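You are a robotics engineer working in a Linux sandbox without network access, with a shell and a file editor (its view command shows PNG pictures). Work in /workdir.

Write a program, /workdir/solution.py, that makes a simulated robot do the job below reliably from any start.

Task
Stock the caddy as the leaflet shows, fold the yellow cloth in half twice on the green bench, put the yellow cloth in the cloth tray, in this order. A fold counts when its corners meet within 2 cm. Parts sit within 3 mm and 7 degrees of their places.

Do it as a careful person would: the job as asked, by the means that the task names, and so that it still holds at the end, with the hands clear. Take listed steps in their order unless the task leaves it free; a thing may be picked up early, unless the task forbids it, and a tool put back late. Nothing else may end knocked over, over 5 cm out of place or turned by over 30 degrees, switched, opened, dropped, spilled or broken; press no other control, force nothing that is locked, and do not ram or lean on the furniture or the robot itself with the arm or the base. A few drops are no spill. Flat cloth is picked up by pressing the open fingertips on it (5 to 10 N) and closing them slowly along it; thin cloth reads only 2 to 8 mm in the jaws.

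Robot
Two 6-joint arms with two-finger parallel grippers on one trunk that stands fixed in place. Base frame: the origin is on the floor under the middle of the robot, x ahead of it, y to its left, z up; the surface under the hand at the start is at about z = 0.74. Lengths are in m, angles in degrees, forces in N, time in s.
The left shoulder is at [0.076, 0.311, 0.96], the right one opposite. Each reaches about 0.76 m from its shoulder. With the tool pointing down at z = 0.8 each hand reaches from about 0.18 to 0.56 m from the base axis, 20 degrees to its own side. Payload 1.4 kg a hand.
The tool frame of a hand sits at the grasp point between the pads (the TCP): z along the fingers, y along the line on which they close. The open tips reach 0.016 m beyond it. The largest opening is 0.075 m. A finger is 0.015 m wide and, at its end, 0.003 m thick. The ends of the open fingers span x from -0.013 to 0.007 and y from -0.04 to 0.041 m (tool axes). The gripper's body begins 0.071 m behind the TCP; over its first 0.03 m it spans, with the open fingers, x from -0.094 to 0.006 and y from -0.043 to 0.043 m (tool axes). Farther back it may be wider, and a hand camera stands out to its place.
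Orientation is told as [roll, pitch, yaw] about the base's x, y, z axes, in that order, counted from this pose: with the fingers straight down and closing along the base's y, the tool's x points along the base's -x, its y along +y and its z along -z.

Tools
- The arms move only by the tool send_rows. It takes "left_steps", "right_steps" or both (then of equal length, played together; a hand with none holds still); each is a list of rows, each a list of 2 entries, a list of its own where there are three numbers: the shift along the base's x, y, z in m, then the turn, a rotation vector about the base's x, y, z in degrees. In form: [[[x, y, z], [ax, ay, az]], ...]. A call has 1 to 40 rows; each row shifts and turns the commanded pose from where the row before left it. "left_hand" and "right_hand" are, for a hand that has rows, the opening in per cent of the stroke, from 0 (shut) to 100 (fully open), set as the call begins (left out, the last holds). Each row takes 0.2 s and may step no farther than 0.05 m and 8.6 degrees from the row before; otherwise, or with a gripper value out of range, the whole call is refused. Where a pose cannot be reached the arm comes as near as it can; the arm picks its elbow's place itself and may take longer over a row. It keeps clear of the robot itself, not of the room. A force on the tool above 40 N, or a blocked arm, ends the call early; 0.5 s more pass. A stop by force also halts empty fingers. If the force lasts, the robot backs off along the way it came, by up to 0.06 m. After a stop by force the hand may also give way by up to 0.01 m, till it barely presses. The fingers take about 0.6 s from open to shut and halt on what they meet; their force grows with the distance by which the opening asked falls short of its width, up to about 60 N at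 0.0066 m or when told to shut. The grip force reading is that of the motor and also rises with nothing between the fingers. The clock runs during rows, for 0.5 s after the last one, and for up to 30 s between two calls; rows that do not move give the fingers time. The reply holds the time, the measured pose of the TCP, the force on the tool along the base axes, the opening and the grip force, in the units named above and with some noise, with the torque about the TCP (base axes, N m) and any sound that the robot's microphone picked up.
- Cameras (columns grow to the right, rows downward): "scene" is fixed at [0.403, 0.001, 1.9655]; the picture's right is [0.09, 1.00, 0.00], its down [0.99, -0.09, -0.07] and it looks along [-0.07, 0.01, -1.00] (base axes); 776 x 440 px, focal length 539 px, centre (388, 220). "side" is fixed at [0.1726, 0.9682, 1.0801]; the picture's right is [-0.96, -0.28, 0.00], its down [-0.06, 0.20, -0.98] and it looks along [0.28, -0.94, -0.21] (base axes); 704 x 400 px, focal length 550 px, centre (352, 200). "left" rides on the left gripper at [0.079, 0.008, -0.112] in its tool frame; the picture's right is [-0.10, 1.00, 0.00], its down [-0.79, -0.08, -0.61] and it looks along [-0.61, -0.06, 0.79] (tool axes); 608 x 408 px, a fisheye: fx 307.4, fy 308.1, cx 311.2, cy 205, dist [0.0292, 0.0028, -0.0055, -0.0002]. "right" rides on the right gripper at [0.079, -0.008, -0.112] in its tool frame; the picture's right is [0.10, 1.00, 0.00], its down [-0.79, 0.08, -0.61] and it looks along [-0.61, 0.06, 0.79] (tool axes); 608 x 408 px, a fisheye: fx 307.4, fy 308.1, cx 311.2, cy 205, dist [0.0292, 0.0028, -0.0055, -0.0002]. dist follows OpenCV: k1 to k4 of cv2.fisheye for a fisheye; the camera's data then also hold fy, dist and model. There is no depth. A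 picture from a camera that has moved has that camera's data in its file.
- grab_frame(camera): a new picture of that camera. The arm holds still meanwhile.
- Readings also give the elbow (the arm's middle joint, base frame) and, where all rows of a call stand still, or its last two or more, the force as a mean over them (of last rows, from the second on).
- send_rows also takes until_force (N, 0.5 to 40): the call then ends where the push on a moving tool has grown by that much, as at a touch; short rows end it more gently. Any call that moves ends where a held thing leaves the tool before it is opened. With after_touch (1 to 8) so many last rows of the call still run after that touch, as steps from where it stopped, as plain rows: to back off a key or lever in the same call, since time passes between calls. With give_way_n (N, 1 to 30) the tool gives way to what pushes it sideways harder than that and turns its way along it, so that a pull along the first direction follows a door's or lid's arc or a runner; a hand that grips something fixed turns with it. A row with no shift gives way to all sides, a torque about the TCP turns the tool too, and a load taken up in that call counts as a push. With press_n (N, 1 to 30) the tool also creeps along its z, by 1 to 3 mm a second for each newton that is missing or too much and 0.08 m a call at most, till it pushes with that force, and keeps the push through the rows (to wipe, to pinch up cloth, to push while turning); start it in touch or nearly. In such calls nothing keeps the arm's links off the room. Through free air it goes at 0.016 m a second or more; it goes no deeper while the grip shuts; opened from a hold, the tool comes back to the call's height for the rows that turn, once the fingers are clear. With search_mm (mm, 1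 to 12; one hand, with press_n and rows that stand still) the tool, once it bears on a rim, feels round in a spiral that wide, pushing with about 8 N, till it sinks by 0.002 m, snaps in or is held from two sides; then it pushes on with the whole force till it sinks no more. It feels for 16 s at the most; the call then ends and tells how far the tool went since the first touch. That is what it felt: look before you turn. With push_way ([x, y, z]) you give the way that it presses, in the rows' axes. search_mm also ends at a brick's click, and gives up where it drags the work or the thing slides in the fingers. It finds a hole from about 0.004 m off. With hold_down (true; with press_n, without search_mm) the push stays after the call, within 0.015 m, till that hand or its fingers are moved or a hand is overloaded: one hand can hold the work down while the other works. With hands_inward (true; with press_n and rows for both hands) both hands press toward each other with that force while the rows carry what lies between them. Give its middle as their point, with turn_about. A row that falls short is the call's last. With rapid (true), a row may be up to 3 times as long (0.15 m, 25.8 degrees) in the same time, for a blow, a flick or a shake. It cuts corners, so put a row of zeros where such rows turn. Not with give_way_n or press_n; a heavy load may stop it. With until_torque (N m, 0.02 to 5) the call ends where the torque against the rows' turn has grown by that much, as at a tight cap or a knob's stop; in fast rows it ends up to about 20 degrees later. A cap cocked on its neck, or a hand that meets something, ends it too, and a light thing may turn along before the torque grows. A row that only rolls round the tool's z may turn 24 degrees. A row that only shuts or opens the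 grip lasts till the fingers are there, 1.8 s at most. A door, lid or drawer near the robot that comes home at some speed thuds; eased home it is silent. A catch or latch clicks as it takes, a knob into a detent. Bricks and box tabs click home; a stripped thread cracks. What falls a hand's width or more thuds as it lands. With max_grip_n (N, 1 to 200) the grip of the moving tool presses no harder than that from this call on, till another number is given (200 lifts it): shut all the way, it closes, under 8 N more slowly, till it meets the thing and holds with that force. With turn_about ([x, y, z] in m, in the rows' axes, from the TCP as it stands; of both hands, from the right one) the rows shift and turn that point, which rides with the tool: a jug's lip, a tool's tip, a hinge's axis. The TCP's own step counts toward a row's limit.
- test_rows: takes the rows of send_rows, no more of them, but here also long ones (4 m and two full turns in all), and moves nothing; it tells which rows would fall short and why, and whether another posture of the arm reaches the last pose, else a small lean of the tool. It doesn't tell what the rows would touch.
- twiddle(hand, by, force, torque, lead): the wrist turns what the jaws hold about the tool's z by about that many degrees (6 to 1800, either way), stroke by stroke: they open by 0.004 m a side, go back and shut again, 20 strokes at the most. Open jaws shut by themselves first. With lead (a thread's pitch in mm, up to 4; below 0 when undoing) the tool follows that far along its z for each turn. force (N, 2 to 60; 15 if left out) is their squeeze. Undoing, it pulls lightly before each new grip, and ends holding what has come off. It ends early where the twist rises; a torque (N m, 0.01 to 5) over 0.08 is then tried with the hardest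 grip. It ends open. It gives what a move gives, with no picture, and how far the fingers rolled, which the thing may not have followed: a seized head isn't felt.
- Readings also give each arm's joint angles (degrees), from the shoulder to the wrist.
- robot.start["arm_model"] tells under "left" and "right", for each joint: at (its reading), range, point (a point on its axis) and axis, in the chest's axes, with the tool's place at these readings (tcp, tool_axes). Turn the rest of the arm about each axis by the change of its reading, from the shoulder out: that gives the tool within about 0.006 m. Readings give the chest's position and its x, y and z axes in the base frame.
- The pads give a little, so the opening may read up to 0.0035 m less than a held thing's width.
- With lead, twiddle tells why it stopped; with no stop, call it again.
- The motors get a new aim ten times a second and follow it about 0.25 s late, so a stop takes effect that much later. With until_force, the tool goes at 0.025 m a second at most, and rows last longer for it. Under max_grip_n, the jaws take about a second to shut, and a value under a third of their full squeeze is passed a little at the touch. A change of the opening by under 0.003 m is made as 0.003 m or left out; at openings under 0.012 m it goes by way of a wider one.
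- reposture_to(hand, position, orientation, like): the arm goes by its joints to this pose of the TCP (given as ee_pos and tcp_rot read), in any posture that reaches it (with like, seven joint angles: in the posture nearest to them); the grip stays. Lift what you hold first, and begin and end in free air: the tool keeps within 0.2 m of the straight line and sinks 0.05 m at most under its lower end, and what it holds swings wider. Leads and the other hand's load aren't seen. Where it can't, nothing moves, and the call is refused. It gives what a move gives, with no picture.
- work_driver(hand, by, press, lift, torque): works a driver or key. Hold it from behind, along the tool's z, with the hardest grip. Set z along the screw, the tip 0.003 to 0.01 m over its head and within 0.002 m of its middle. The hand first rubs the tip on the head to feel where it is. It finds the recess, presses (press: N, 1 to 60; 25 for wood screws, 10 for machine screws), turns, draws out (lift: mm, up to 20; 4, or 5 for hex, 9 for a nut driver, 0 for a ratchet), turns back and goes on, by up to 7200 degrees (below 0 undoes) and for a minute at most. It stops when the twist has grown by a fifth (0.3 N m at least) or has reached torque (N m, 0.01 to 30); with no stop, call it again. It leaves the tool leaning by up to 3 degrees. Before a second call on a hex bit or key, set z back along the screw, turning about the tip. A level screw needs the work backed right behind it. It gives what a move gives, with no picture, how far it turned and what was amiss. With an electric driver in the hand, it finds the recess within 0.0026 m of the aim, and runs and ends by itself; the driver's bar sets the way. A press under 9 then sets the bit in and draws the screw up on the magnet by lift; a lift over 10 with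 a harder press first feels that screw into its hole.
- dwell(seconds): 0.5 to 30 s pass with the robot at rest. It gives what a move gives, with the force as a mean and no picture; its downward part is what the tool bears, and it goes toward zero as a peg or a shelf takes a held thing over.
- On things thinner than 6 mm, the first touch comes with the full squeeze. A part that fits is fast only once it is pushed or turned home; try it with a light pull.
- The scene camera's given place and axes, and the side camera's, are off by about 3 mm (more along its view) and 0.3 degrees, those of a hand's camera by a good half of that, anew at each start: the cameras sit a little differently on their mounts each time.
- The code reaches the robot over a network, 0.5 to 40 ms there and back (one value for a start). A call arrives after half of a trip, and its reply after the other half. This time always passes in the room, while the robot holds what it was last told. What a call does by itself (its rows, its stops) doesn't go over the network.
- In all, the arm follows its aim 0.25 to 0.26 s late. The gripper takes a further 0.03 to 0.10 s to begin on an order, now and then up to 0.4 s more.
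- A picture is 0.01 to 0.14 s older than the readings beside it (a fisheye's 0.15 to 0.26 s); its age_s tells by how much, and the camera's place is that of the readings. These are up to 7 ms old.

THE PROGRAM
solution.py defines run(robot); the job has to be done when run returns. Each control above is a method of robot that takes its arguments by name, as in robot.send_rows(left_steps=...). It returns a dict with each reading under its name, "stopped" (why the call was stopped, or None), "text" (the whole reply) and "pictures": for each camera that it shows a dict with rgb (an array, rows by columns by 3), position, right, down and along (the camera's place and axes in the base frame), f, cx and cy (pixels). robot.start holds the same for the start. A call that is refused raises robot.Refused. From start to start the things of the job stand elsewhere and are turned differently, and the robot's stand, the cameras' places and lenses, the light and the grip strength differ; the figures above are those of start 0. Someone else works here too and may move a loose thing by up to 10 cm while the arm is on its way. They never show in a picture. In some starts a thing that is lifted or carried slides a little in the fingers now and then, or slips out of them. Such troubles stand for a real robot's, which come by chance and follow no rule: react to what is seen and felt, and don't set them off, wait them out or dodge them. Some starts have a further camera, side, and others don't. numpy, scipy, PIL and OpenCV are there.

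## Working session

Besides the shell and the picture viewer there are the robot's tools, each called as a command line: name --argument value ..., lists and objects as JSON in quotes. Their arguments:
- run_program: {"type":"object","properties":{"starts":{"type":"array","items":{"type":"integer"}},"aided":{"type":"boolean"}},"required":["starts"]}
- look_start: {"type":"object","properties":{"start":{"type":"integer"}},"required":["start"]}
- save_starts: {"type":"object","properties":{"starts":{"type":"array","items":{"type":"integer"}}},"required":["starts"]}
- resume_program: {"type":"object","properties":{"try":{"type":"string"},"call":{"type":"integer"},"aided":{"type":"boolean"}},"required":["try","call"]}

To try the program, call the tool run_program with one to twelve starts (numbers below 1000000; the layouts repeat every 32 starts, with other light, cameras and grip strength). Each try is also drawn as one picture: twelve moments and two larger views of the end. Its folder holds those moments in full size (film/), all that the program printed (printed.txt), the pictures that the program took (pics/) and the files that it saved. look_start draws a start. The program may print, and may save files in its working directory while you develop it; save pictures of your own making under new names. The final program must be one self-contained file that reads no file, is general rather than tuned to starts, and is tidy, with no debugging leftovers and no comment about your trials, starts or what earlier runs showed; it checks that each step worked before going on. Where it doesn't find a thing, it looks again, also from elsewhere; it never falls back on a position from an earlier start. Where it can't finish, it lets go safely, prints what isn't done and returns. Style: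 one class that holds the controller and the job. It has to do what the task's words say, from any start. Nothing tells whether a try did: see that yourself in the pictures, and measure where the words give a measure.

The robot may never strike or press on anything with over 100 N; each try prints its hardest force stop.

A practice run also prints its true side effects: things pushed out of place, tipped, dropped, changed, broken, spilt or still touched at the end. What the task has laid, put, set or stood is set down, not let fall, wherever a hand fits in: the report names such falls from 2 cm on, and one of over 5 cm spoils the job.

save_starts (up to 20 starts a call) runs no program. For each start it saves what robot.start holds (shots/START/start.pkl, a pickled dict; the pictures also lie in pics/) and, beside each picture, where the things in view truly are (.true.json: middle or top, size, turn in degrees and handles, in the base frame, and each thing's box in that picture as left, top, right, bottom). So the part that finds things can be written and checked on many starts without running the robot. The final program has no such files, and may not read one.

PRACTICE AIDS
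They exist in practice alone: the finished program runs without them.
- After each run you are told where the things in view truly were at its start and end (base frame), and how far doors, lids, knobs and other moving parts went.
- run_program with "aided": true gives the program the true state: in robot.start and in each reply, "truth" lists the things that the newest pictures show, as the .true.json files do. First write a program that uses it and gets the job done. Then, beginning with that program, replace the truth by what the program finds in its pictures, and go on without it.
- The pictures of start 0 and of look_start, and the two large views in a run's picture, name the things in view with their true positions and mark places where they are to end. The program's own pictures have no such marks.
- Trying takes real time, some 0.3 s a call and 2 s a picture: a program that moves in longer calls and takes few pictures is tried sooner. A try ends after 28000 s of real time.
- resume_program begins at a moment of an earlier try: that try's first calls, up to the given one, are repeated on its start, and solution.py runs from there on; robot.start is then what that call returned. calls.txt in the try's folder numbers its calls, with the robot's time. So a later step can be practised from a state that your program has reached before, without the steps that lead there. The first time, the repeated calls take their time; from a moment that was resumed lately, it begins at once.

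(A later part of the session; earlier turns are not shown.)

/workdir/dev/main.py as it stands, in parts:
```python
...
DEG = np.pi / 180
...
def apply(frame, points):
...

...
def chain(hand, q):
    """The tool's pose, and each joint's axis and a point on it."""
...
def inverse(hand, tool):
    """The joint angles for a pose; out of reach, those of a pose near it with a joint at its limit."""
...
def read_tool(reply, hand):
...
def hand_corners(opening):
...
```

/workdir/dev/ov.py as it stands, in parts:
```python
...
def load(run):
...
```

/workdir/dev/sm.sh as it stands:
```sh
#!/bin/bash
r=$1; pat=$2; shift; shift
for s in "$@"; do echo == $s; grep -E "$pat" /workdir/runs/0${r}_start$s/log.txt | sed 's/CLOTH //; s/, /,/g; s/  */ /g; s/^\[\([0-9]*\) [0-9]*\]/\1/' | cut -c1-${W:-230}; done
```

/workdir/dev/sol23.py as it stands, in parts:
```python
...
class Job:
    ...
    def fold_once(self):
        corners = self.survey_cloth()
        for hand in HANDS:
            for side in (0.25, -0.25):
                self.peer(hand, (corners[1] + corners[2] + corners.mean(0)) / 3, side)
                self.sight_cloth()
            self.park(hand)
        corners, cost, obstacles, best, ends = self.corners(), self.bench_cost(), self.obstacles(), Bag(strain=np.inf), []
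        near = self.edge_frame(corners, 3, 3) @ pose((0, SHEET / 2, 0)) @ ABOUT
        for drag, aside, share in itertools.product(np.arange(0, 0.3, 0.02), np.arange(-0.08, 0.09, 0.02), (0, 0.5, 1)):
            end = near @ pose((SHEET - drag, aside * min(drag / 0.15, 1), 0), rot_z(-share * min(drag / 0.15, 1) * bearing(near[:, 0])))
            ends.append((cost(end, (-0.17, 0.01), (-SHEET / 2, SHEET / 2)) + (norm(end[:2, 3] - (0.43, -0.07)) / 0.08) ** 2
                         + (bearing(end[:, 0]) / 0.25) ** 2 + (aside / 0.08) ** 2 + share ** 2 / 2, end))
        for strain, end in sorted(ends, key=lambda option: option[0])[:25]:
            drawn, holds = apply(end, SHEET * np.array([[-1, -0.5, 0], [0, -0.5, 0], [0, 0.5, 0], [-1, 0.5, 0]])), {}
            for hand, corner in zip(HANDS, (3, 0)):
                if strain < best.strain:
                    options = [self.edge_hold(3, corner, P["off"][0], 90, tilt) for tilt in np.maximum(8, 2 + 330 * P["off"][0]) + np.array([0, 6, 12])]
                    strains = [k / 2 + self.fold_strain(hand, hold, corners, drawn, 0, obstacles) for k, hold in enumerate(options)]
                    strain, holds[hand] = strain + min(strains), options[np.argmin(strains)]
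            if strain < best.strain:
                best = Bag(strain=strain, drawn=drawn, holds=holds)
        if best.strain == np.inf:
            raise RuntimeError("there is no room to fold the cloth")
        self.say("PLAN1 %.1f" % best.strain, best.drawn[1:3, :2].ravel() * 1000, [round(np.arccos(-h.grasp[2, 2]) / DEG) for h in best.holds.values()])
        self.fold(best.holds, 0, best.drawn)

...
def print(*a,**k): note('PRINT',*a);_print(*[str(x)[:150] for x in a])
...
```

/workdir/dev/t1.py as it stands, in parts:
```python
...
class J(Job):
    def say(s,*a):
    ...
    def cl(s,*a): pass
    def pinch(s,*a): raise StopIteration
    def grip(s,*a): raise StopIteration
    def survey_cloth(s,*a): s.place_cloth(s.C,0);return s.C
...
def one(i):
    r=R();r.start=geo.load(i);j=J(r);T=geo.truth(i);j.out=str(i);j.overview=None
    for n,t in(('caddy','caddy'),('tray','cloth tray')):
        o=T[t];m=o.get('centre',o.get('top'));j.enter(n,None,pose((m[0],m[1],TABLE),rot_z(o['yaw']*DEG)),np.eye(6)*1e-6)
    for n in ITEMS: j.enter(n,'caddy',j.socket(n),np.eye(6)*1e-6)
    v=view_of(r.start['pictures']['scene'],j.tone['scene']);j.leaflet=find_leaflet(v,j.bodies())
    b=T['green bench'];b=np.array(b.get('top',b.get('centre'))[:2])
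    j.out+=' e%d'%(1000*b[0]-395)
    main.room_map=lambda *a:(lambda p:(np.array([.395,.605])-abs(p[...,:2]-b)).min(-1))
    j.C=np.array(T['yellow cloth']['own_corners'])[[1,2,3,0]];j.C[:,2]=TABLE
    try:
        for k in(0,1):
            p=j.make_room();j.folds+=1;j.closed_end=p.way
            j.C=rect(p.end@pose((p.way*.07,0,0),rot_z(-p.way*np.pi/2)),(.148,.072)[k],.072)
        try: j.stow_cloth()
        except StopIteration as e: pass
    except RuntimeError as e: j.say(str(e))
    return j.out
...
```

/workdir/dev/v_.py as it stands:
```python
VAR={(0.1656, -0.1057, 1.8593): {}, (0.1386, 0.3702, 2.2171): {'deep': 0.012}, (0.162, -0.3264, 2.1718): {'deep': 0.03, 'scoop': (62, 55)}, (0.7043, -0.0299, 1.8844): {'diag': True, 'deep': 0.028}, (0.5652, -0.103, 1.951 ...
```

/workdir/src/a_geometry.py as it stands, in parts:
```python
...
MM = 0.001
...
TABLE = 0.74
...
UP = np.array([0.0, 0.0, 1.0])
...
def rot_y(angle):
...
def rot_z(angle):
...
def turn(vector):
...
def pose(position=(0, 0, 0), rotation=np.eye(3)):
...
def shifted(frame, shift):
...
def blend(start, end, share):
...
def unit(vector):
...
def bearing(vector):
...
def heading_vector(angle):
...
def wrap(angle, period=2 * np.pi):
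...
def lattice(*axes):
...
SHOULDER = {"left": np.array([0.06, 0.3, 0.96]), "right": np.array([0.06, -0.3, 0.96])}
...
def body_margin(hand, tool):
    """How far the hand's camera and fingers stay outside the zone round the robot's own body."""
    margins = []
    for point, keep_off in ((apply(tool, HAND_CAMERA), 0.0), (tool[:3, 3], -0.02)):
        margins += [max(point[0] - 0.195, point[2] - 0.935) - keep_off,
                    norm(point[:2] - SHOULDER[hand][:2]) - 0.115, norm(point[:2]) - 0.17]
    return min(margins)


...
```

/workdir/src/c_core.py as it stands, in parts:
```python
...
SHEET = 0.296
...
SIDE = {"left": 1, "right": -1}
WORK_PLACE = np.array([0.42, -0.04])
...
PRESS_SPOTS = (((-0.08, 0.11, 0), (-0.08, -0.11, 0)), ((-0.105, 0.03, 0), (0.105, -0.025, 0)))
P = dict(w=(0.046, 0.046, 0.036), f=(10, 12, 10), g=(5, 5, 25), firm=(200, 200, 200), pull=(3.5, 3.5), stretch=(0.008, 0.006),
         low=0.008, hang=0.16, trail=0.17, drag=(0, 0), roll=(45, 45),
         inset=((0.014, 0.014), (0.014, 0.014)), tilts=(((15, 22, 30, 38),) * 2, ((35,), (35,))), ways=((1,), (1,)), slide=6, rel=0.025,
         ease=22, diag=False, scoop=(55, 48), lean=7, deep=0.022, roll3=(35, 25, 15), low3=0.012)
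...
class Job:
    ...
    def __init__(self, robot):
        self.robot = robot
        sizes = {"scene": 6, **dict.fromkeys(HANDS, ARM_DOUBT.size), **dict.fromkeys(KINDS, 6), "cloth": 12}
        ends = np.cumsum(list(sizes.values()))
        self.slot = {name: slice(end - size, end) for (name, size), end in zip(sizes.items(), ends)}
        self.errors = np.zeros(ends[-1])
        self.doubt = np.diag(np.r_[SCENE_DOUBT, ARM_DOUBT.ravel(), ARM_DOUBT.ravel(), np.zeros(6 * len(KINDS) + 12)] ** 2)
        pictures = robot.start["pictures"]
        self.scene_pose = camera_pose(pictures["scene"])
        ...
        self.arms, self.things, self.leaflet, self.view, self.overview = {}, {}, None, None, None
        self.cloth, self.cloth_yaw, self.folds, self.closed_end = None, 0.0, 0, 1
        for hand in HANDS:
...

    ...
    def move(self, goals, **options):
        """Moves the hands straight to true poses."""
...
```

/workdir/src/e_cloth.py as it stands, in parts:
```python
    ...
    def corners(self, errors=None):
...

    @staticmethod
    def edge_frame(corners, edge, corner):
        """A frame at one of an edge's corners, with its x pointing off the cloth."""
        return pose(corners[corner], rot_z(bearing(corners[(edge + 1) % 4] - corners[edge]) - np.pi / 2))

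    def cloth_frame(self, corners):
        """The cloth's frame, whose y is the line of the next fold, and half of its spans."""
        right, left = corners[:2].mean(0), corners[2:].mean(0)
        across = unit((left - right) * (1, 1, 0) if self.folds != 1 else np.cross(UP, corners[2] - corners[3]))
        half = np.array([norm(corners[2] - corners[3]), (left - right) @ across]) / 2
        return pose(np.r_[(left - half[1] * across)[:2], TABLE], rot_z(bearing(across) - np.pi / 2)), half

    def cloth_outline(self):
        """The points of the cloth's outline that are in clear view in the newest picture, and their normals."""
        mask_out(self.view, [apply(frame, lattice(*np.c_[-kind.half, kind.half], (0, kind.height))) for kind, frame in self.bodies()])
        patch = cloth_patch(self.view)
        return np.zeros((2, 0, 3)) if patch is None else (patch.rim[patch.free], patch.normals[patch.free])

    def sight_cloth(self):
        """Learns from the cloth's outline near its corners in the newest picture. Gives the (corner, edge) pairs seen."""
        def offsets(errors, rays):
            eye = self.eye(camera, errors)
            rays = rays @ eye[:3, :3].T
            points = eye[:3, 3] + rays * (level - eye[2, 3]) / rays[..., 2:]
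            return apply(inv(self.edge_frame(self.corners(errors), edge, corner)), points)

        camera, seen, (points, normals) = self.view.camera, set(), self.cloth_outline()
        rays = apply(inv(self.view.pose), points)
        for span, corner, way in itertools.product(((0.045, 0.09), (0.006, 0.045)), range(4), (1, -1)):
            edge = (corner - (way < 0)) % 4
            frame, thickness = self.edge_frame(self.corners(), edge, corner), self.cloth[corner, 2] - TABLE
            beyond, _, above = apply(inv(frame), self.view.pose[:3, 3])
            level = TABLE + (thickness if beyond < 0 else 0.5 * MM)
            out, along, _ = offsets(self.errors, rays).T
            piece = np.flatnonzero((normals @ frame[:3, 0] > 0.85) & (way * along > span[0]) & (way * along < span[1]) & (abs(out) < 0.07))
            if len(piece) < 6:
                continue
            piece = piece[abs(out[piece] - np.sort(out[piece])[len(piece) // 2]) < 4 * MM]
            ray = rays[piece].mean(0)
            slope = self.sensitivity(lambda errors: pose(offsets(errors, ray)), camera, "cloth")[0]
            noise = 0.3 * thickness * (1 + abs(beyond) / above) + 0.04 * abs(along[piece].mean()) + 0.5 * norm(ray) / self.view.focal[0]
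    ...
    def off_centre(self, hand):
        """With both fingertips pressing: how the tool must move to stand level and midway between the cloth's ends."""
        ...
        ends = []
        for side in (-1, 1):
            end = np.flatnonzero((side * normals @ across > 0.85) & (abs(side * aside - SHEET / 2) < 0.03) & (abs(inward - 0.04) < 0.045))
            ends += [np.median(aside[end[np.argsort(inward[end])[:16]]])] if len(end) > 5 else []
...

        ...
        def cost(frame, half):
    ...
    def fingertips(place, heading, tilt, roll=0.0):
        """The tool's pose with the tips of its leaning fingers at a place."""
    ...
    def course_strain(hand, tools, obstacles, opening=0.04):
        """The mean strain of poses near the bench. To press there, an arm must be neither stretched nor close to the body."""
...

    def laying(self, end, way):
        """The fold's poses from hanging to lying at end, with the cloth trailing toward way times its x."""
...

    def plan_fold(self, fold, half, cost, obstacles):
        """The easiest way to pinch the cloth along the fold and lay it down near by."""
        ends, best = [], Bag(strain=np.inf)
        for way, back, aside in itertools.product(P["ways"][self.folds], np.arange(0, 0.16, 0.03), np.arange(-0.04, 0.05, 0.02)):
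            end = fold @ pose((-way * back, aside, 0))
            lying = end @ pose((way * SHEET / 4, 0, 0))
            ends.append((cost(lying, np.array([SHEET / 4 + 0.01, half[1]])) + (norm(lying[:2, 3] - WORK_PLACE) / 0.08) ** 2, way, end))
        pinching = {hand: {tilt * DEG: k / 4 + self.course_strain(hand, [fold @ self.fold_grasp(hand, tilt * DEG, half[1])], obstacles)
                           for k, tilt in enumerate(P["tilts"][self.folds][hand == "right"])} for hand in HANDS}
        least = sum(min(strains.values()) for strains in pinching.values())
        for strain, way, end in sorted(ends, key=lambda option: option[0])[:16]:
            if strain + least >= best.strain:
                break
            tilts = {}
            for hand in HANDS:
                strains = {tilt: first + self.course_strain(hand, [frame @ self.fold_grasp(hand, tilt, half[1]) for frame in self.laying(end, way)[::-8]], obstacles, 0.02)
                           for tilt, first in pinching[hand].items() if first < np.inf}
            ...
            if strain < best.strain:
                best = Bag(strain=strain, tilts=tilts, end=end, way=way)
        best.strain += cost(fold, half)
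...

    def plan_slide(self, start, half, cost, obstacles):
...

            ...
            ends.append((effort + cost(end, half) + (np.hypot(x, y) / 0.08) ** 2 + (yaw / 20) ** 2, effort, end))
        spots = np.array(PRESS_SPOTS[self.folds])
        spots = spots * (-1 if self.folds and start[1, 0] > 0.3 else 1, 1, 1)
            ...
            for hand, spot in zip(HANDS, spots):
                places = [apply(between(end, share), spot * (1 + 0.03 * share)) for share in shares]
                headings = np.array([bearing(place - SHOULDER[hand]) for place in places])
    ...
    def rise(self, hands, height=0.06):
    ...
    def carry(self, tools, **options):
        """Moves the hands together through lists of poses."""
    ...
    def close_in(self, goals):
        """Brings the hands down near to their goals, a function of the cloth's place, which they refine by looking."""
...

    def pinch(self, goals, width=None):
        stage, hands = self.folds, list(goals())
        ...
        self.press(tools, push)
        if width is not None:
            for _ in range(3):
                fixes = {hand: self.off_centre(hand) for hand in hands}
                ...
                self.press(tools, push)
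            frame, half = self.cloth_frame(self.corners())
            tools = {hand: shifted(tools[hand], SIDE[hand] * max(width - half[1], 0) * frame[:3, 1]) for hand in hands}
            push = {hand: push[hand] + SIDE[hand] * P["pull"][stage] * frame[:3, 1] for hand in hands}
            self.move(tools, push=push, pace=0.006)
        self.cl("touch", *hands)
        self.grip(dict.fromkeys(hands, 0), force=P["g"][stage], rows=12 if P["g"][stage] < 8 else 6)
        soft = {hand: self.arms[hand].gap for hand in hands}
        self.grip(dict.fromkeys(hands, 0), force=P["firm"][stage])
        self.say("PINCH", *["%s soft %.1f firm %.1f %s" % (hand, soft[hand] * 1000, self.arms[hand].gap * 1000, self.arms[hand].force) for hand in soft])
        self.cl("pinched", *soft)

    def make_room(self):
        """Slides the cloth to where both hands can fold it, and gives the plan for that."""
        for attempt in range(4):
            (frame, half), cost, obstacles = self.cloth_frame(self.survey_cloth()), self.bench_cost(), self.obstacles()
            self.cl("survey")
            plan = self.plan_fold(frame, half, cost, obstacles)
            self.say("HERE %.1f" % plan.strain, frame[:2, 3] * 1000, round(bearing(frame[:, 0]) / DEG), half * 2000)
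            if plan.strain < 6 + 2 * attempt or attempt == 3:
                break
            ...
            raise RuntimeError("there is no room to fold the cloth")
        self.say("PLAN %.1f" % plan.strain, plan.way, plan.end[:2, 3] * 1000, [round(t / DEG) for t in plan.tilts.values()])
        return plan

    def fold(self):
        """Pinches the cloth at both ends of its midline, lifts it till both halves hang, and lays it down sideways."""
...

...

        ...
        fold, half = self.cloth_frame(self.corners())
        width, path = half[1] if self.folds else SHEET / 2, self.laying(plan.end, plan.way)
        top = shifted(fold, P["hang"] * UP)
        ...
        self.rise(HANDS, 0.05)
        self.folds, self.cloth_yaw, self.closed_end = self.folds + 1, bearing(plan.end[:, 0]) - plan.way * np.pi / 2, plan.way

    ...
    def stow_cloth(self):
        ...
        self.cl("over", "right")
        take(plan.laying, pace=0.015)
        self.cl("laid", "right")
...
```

```bash
cd /workdir/dev; cat > bz.py <<'F'
from main import *;import pickle,sys,glob
np.set_printoptions(precision=0,suppress=True,linewidth=200)
for d in sorted(glob.glob('../runs/033_start*')):
    L=pickle.load(open(d+'/log.pkl','rb'));n=0
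    for k,kw,rep in L:
        if k not in('state','start'): n+=1
        if k=='send_rows' and ('meet' in rep['text'] or rep['stopped']):
            t=read_tool(rep,'right');q=inverse('right',t);_,_,J=chain('right',q);H=apply(t,hand_corners(rep['right_finger_gap']));i=norm(H[:,:2],axis=1).argmin()
            print(d[-3:],n,'STOP' if rep['stopped'] else re.findall(r'short by [\d.]+',rep['text'])[-1],'tcp',t[:3,3]*1000,'wrist',J[4]*1000,'knuckle',J[3]*1000,'near',H[i]*1000,'low %.0f'%(H[:,2].min()*1000),'q',q/DEG,rep['right_ft_force'])
F
python bz.py; W=200 ./sm.sh 33 "PLAN3|touch" 99 39 106 42| grep -v " l \["
```

```text
t10 130 short by 0.005 tcp [351. -77. 762.] wrist [211. -90. 862.] knuckle [ 176. -139.  905.] near [144. -70. 867.] low 735 q [ 54.  42.  61. -67. -26. -55.] [-2.5, -1.9, 5.1]
t10 132 STOP tcp [356. -73. 764.] wrist [217. -90. 863.] knuckle [ 181. -137.  907.] near [149. -71. 869.] low 737 q [ 53.  41.  61. -66. -24. -57.] [-1.0, 0.0, 0.7]
106 123 short by 0.004 tcp [ 318. -109.  762.] wrist [ 190. -138.  874.] knuckle [ 161. -174.  931.] near [ 124. -118.  861.] low 735 q [ 51.  32.  71. -53. -43. 101.] [-1.0, -0.4, 2.3]
106 124 short by 0.005 tcp [ 318. -109.  762.] wrist [ 190. -138.  874.] knuckle [ 161. -174.  931.] near [ 124. -118.  861.] low 735 q [ 51.  32.  71. -53. -43. 101.] [-2.1, 0.3, 2.6]
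rt3 127 short by 0.005 tcp [320.  -5. 787.] wrist [177.  -2. 883.] knuckle [159. -49. 937.] near [111.  22. 886.] low 760 q [ 68.  37.  46. -36. -42. -45.] [-1.6, -1.7, 1.0]
rt3 129 short by 0.006 tcp [319.  -5. 787.] wrist [177.  -2. 884.] knuckle [158. -49. 937.] near [111.  22. 886.] low 760 q [ 69.  37.  46. -36. -42. -45.] [-1.2, 0.8, -0.1]
t35 114 short by 0.005 tcp [327.  25. 782.] wrist [185.  27. 879.] knuckle [167. -20. 933.] near [119.  51. 882.] low 755 q [ 69.  40.  38. -32. -41. -44.] [-0.8, -1.8, 0.7]
t35 116 short by 0.005 tcp [327.  26. 782.] wrist [185.  27. 880.] knuckle [167. -20. 933.] near [119.  51. 882.] low 755 q [ 69.  40.  38. -32. -41. -44.] [0.8, 1.1, 0.0]
t39 127 STOP tcp [ 321. -120.  762.] wrist [ 197. -155.  876.] knuckle [ 160. -194.  927.] near [ 173. -107.  800.] low 736 q [ 47.  34.  75. -65.  -8. -82.] [-1.1, -1.0, -0.1]
t42 128 short by 0.007 tcp [331. -41. 776.] wrist [190. -35. 875.] knuckle [167. -83. 926.] near [127.  -6. 880.] low 749 q [ 64.  37.  52. -46. -40. -42.] [-0.9, -0.8, 1.6]
t42 130 short by 0.004 tcp [330. -41. 776.] wrist [190. -35. 875.] knuckle [167. -83. 926.] near [126.  -6. 881.] low 749 q [ 64.  37.  52. -46. -40. -42.] [0.2, 0.1, 0.0]
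t67 121 short by 0.017 tcp [341.  34. 800.] wrist [191.  55. 880.] knuckle [173.   7. 934.] near [134.  17. 865.] low 773 q [ 70.  43.  30. -28. -52. -42.] [-0.7, 1.0, 0.3]
rt7 116 short by 0.007 tcp [329. -24. 774.] wrist [197.  29. 871.] knuckle [185.  -0. 938.] near [132.   3. 865.] low 747 q [ 67.  42.  31.  -9. -52. -23.] [-0.8, -2.8, 1.9]
rt7 118 STOP tcp [337. -22. 767.] wrist [205.  28. 865.] knuckle [191.  -3. 931.] near [141.  -0. 860.] low 740 q [ 66.  44.  31. -12. -50. -27.] [-0.8, 0.7, 0.1]
t74 131 short by 0.005 tcp [328. -65. 774.] wrist [189. -80. 875.] knuckle [ 160. -129.  921.] near [121. -61. 881.] low 747 q [ 60.  36.  63. -60. -29. -52.] [-1.3, -0.2, 4.9]
t74 133 short by 0.004 tcp [328. -65. 774.] wrist [189. -80. 874.] knuckle [ 160. -130.  921.] near [122. -61. 880.] low 746 q [ 60.  37.  63. -60. -29. -52.] [-0.3, -0.4, 0.9]
t99 132 STOP tcp [317. -67. 784.] wrist [ 226. -167.  890.] knuckle [ 180. -204.  935.] near [193. -78. 808.] low 757 q [ 39.  30.  73. -66.  22. -86.] [0.3, -0.8, 0.3]
== 99
123 PLAN3 6.1 (3,0,2,24,48,35,-66,np.float64(3.1))
== 39
117 PLAN3 5.7 (3,0,2,0,48,35,-74,np.float64(3.5))
== 106
115 PLAN3 10.6 (0,0,-2,36,48,35,15,np.float64(7.8))
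125 touch [[496,14,743],[496,24,745],[493,33,745],[487,14,741]] r [333,-109,759] roll 42.3 d [126,132,134,120] top 0.76
 S touch [[7,4,0],[-3,3,2],[-12,-2,2],[8,-5,-2]] 20 top 0.76
== 42
120 PLAN3 2.3 (3,0,2,24,55,35,-70,np.float64(0.8))
132 touch [[498,4,743],[501,8,745],[497,15,746],[492,2,741]] r [345,-42,771] roll -47.0 d [-56,-58,-56,-51] top 0.768
 S touch [[3,2,-1],[-2,4,1],[-8,-2,2],[6,-4,-3]] 15 top 0.768
```

```bash
cd /workdir/src; cp e_cloth.py ../dev/e_cloth_33.txt; python - <<'F'
import re
s=open('e_cloth.py').read()
def rep(a,b):
    global s
    assert a in s,a
    s=s.replace(a,b)
def between(a,b,new):
    global s
    i=s.index(a);j=s.index(b,i) if b else len(s)
    s=s[:i]+new+s[j:]
between('    def laying(','    def plan_fold','''    @staticmethod
    def laying(end, sweep, roll):
        """A fold's poses from hanging to lying at end, with the cloth trailing along its x.

        The hanging edge is first swept along the bench, which draws all layers taut.
        """
        heights = np.r_[P["hang"], 0.147, 0.135, np.linspace(0.122, P["low"], 7)]
        trails = np.interp(heights, (P["low"], 0.122, 0.147), (0, 0.11, 0.11 + sweep))
        return [end @ pose((trail, 0, height), rot_y(-roll * (1 - 2 * height))) for trail, height in zip(trails, heights)]

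''')
rep('''        for way, back, aside in itertools.product(P["ways"][self.folds], np.arange(0, 0.16, 0.03), np.arange(-0.04, 0.05, 0.02)):
            end = fold @ pose((-way * back, aside, 0))
            lying = end @ pose((way * SHEET / 4, 0, 0))
            ends.append((cost(lying, np.array([SHEET / 4 + 0.01, half[1]])) + (norm(lying[:2, 3] - WORK_PLACE) / 0.08) ** 2, way, end))
''','''        for back, aside in itertools.product(np.arange(0, 0.19, 0.02), np.arange(-0.04, 0.05, 0.02)):
            end = fold @ pose((-back, aside, 0))
            lying = end @ pose((SHEET / 4, 0, 0))
            ends.append((cost(lying, np.array([SHEET / 4 + 0.01, half[1]])) + (norm(lying[:2, 3] - WORK_PLACE) / 0.08) ** 2, end))
''')
rep('for strain, way, end in sorted(ends','for strain, end in sorted(ends')
rep('''            tilts = {}
''','''            tilts, laying = {}, self.laying(end, P["sweep"][self.folds], P["roll"][self.folds] * DEG)
''')
rep('self.laying(end, way)[::-8]','laying[::9]')
rep('best = Bag(strain=strain, tilts=tilts, end=end, way=way)','best = Bag(strain=strain, tilts=tilts, end=end, laying=laying)')
rep('np.array(PRESS_SPOTS[self.folds])','np.array(PRESS_SPOTS[1] if self.folds else ((P["spot"], 0.11, 0), (P["spot"], -0.11, 0)))')
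rep('spot * (1 + 0.03 * share)','spot * (1 + P["spread"][self.folds] * share)')
between('        if width is not None:\n            for _ in range(3)','        self.say("PINCH"','''        frame, half = self.cloth_frame(self.corners())
        tools = {hand: shifted(tools[hand], SIDE[hand] * max(width - half[1], 0) * frame[:3, 1]) for hand in hands}
        push = {hand: push[hand] + SIDE[hand] * P["pull"][stage] * frame[:3, 1] for hand in hands}
        self.move(tools, push=push, pace=0.006)
        for hand in hands:
            self.off_centre(hand)
        self.cl("touch")
        self.grip(dict.fromkeys(hands, 0), force=P["g"][stage], rows=12 if P["g"][stage] < 8 else 6)
        soft = {hand: self.arms[hand].gap for hand in hands}
        if P["relief"][stage]:
            try:
                self.move({hand: shifted(self.frame(hand), 1.5 * MM * UP) for hand in hands}, settle=6)
            except RuntimeError:
                pass
            self.say("RELIEF", *["%.1f %s" % (self.arms[hand].gap * 1000, self.arms[hand].force) for hand in hands])
        self.grip(dict.fromkeys(hands, 0), force=P["firm"][stage])
''')
rep('''        self.cl("pinched", *soft)
''','''        for hand in hands:
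            self.off_centre(hand)
        self.cl("pinched")
''')
rep('def pinch(self, goals, width=None)','def pinch(self, goals, width)')
rep('if plan.strain < 6 + 2 * attempt or','if plan.strain < (6 if self.folds else 14) + 2 * attempt or')
rep('plan.strain, plan.way, plan.end','plan.strain, plan.end')
rep('self.laying(plan.end, plan.way)','plan.laying')
rep('self.folds, self.cloth_yaw, self.closed_end = self.folds + 1, bearing(plan.end[:, 0]) - plan.way * np.pi / 2, plan.way','self.folds, self.cloth_yaw = self.folds + 1, bearing(plan.end[:, 0]) - np.pi / 2')
between('    @staticmethod\n    def scooping',None,'''    @staticmethod
    def scooping(depth, roll):
        """The place of the open fingertips in a fold's frame, with the lower one just over the bench and this far under the fold."""
        return pose((depth, 0, P["over"]), rot_y(-roll)) @ pose((P["w"][2] / 2 + 3 * MM, 0, 0))

    def plan_stowing(self, hold):
        """The easiest way for the right hand to lift the cloth by a fold at hold, and to lay it in the tray."""
        def slant(frame):
            return wrap(bearing(frame[:, 0]) + heading - bearing(frame[:3, 3] - SHOULDER["right"]))

        def eased(frame):
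            outward = np.cross(unit((frame[:3, 3] - SHOULDER["right"]) * (1, 1, 0)), UP)
            return pose(frame[:3, 3], turn(outward * np.interp(frame[2, 3] - TABLE, (0.1, 0.24), (0, P["ease"] * DEG))) @ frame[:3, :3])

        obstacles, best = self.obstacles(), Bag(strain=np.inf)
        for heading, tilt in itertools.product((np.pi / 2, -np.pi / 2), (0, 12, 24, 36)):
            grasp = pose(-9 * MM * np.cos(tilt * DEG) * heading_vector(heading)) @ self.fingertips((0, 0, 0), heading, tilt * DEG)
            first, scoop = min((k + self.course_strain("right", [hold @ self.scooping(P["deep"], roll * DEG) @ pose(back * UP) @ grasp for back in (0, 0.03)], obstacles), roll * DEG)
                               for k, roll in enumerate(P["scoop"]))
            for quarter, askew, roll, sweep in itertools.product(range(4), (0, -8, 8), P["roll3"], (P["sweep"][2], 0.035)):
                strain = first + (tilt / 35) ** 2 + (askew / 6) ** 2 + (P["roll3"][0] - roll) / 6 + (P["sweep"][2] - sweep) / 0.02
                if strain >= best.strain:
                    continue
                end = self.frame("tray") @ pose(6 * MM * UP, rot_z(quarter * np.pi / 2 + askew * DEG)) @ pose((-0.064, 0, 0))
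                laying = self.laying(end, sweep, roll * DEG)
                laying[0] = shifted(laying[0], 0.025 * UP)
                top = hold @ pose((0.05, 0, (laying[0] - hold)[2, 3]))
                swing = slant(laying[0]) - slant(top) + wrap(bearing(laying[0][:3, 3] - SHOULDER["right"]) - bearing(top[:3, 3] - SHOULDER["right"]))
                across = [pose(top[:3, 3] + share * (laying[0] - top)[:3, 3], rot_z(share * swing) @ top[:3, :3]) for share in np.linspace(0, 1, 16)]
                strain += (swing / 2.5) ** 2
                laying, across = ([eased(frame) for frame in frames] for frames in (laying, across))
                for frames, opening in ((laying[::-3], 0.02), (across[::5], 0)):
                    if strain < best.strain:
                        strain += self.course_strain("right", [frame @ grasp for frame in frames], obstacles, opening)
                if strain < best.strain:
                    best = Bag(strain=strain, grasp=grasp, scoop=scoop, across=across, laying=laying,
                               info=(quarter, askew, round(heading), tilt, round(scoop / DEG), roll, round(sweep * 1000), round(swing / DEG), round(float(first), 1)))
        if best.strain == np.inf:
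            raise RuntimeError("there is no way to the tray")
        self.say("PLAN3 %.1f" % best.strain, best.info)
        return best

    def stow_cloth(self):
        """Lifts the folded cloth by its last fold, and lays it in the tray."""
        def hold():
            frame, half = self.cloth_frame(self.corners())
            return pose(self.corners()[:2].mean(0) * (1, 1, 0) + TABLE * UP, frame[:3, :3] @ rot_z(np.pi / 2))

        def take(frames, **options):
            self.carry({"right": [frame @ plan.grasp for frame in frames]}, **options)

        def under(depth, back=0.0):
            return hold() @ self.scooping(depth, plan.scoop) @ pose(back * UP)

        self.survey_cloth()
        self.cl("FOLD2")
        plan = self.plan_stowing(hold())
        for depth in P["deep"] + np.array([0, 0.007, 0.014]):
            self.grip({"right": P["w"][2]})
            self.close_in(lambda: {"right": under(depth, 0.02) @ plan.grasp})
            take([under(depth, back) for back in (0.025, 0.012, 0)], pace=0.008, settle=2)
            self.cl("touch", "right")
            self.grip({"right": 0}, force=P["g"][2], rows=6)
            self.grip({"right": 0})
            self.say("PINCH %.1f" % (self.arms["right"].gap * 1000))
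            self.cl("pinched", "right")
            if self.arms["right"].gap > 2 * MM:
                break
            self.grip({"right": P["w"][2]})
            take([under(depth, 0.04)], pace=0.015)
        start = shifted(self.frame("right") @ inv(plan.grasp), 0.015 * UP)
        take([start], pace=0.008)
        take([blend(start, plan.across[0], share) for share in np.linspace(0.125, 1, 8)], pace=0.025)
        self.cl("lifted", "right")
        take(plan.across, pace=0.025, settle=3)
        self.cl("over", "right")
        take(plan.laying, pace=0.015)
        self.cl("laid", "right")
        self.grip({"right": P["rel"]}, rows=3)
        self.move({"right": self.frame("right") @ pose(-0.04 * UP)}, pace=0.015)
        self.rise(["right"], 0.05)
''')
rep("(abs(side * aside - SHEET / 2) < 0.03)","(abs(side * aside - 0.14) < 0.04)")
open('e_cloth.py','w').write(s)
s=open('c_core.py').read()
between('P = dict(','STILL =','''P = dict(w=(0.046, 0.046, 0.032), f=(10, 12), g=(5, 5, 25), firm=(200, 200), pull=(3.5, 3.5), stretch=(0.008, 0.006), relief=(0, 0),
         low=0.008, hang=0.16, sweep=(0.07, 0.07, 0.06), roll=(45, 45), spot=-0.12, spread=(0.0, 0.03),
         inset=((0.014, 0.014), (0.014, 0.014)), tilts=(((15, 22, 30, 38),) * 2, ((35,), (35,))), slide=6, rel=0.025,
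         ease=22, scoop=(45, 38), over=0.003, deep=0.004, roll3=(40, 30, 15))
''')
rep('self.cloth, self.cloth_yaw, self.folds, self.closed_end = None, 0.0, 0, 1','self.cloth, self.cloth_yaw, self.folds = None, 0.0, 0')
open('c_core.py','w').write(s)
s=open('a_geometry.py').read()
rep('''    return min(margins)
''','''    back = apply(tool, lattice((-0.09,), (-0.045, 0.045), (-0.07, -0.215)))
    return min(*margins, np.max([back[:, 0] - 0.14, abs(back[:, 1]) - 0.17, back[:, 2] - 0.96], 0).min())
''')
open('a_geometry.py','w').write(s)
F
cd ../dev; sed -i 's/j.folds+=1;j.closed_end=p.way/j.folds+=1;p.way=1/' t1.py; cd ../src; ./build.sh dbg.py x4.py v_.py; cd ../dev;  ./t1.sh 2>&1 | sed 's/gap \[[^]]*\]//g;s/, /,/g;s/  */ /g;s/HERE \([^ ]*\) [^]]*\][^]]*\]/H\1/' | cut -c1-170
```

```text
0 e185 H6.4 P 6.4 [395 -92] S 5.2 [400 -60] -10 P 3.8 [387 -17] P3 2.7 (2,0,2,24,45,40,60,-117,0.6) 2s
1 e235 H4.3 P 4.3 [381 15] S 5.1 [420 0] -10 P 3.9 [393 -36] P3 1.9 (2,0,2,12,45,40,60,-75,0.5) 2s
2 e235 H13.1 P 13.1 [385 57] S 5.6 [420 20] 0 P 3.9 [380 0] P3 2.0 (2,0,2,12,45,40,60,-67,0.8) 2s
3 e285 H8.6 P 8.6 [392 33] S 5.5 [440 20] 0 P 3.8 [380 -20] P3 2.2 (2,0,2,12,45,40,60,-78,0.8) 1s
4 e185 H3.9 P 3.9 [395 -59] S 4.9 [440 -20] -10 P 4.0 [397 -33] P3 1.8 (2,0,2,12,45,40,60,-63,0.5) 2s
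5 e285 Hinf S 4.9 [ 460 -100] 0 P 4.4 [380 -80] S 5.4 [460 -40] 0 P 3.9 [380 -40] P3 5.3 (2,0,2,36,45,40,35,-69,1.0) 5s
6 e235 H7.3 P 7.3 [ 408 -108] [38,15] S 5.5 [420 -80] -10 P 3.9 [388 -34] P3 2.0 (2,0,2,12,45,40,60,-106,0.6) 2s
7 e235 H4.0 P 4.0 [392 -22] S 5.1 [420 0] -10 P 3.9 [397 -16] P3 1.7 (2,0,2,12,45,40,60,-69,0.5) 2s
8 e185 H4.5 P 4.5 [395 -92] S 5.2 [420 -80] -10 P 3.9 [388 -34] P3 2.0 (2,0,2,12,45,40,60,-65,0.6) 2s
9 e235 H4.2 P 4.2 [400 1] S 5.2 [420 0] -10 P 3.9 [397 -16] P3 1.9 (2,0,2,12,45,40,60,-88,0.5) 2s
10 e335 Hinf S 5.4 [480 -60] 0 P 4.8 [380 -40] S 10.0 [480 -20] 0 P 4.9 [380 -40] P3 2.8 (2,0,2,24,45,40,60,-83,1.0) 4s
11 e185 H10.5 P 10.5 [374 -33] S 5.4 [420 -60] -10 P 3.9 [388 -14] P3 1.7 (2,0,2,12,45,40,60,-73,0.5) 2s
12 e235 H5.9 P 5.9 [389 -29] [22,15] S 5.4 [420 -60] -10 P 3.9 [388 -14] P3 1.8 (2,0,2,12,45,40,60,-86,0.5) 2s
13 e185 H5.0 P 5.0 [ 401 -102] S 5.2 [420 -80] -10 P 3.9 [388 -34] P3 2.0 (2,0,2,12,45,40,60,-96,0.6) 2s
14 e235 H3.7 P 3.7 [384 -53] S 5.2 [420 -60] -10 P 3.9 [388 -14] P3 1.9 (2,0,2,12,45,40,60,-73,0.5) 2s
15 e235 H6.8 P 6.8 [400 -43] [30,15] S 5.4 [420 -60] -10 P 3.8 [388 -14] P3 6.4 (2,-8,2,36,45,40,35,-50,0.8) 2s
16 e235 H6.2 P 6.2 [ 393 -131] S 5.4 [420 -80] 0 P 3.9 [380 -40] P3 5.5 (2,8,2,36,45,40,60,-121,1.0) 1s
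17 e235 H68.0 S 5.4 [460 -80] -10 P 4.7 [381 -66] S 5.8 [400 -40] 0 P 3.7 [380 -40] P3 2.2 (2,0,2,12,45,40,60,-85,0.8) 4s
18 e235 H4.2 P 4.2 [393 -15] S 5.0 [420 0] -10 P 3.9 [393 -36] P3 1.7 (2,0,2,12,45,40,60,-64,0.5) 2s
19 e335 Hinf S 5.3 [480 20] 0 P 4.8 [380 -20] S 10.1 [480 -20] 0 P 4.9 [380 -40] P3 3.0 (2,0,2,24,45,40,60,-105,1.0) 3s
20 e285 H3.9 P 3.9 [394 -40] S 5.1 [460 0] -10 P 4.0 [394 -29] P3 2.5 (2,0,2,24,45,40,60,-44,0.6) 2s
21 e335 H4.3 P 4.3 [377 -16] S 10.3 [480 0] 0 P 4.9 [380 -40] P3 3.9 (2,0,2,36,45,40,60,-113,1.0) 2s
22 e235 H10.5 P 10.5 [388 -53] S 5.6 [420 -40] 0 P 3.7 [380 -40] P3 2.4 (2,0,2,12,45,40,60,-110,0.8) 2s
23 e285 H4.3 P 4.3 [392 -73] S 5.0 [460 -80] -10 P 4.0 [388 -27] P3 1.9 (2,0,2,12,45,40,60,-93,0.5) 2s
24 e285 Hinf S 4.6 [460 20] 0 P 4.0 [380 0] S 5.6 [460 0] 0 P 4.1 [380 -40] P3 2.1 (2,0,2,12,45,40,60,-76,0.8) 4s
25 e185 H4.8 P 4.8 [404 35] S 5.6 [460 0] -10 P 4.1 [394 -29] P3 1.7 (2,0,2,12,45,40,60,-66,0.5) 2s
26 e235 H4.6 P 4.6 [390 -90] S 5.4 [420 -80] 0 P 3.9 [380 -40] P3 2.2 (2,0,2,12,45,40,60,-87,0.8) 1s
27 e185 H10.2 P 10.2 [ 390 -169] [22,15] S 7.2 [ 400 -120] 0 P 5.0 [ 400 -100] P3 2.9 (2,0,2,12,45,40,60,-57,0.8) 1s
28 e235 H8.6 P 8.6 [400 -99] S 6.1 [400 -80] 0 P 3.9 [380 -40] P3 3.2 (2,0,2,24,45,40,60,-126,1.0) 1s
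29 e235 H3.9 P 3.9 [383 -49] S 4.9 [440 -20] -10 P 3.9 [397 -33] P3 2.3 (2,0,2,24,45,40,60,-59,0.6) 2s
30 e235 H4.0 P 4.0 [384 -44] S 5.0 [440 -60] -10 P 3.9 [388 -10] P3 2.3 (2,0,2,24,45,40,60,-91,0.6) 2s
31 e185 H5.4 P 5.4 [387 57] S 5.3 [420 20] -10 P 4.1 [397 4] P3 4.1 (2,-8,2,12,45,40,60,-61,0.5) 1s
```

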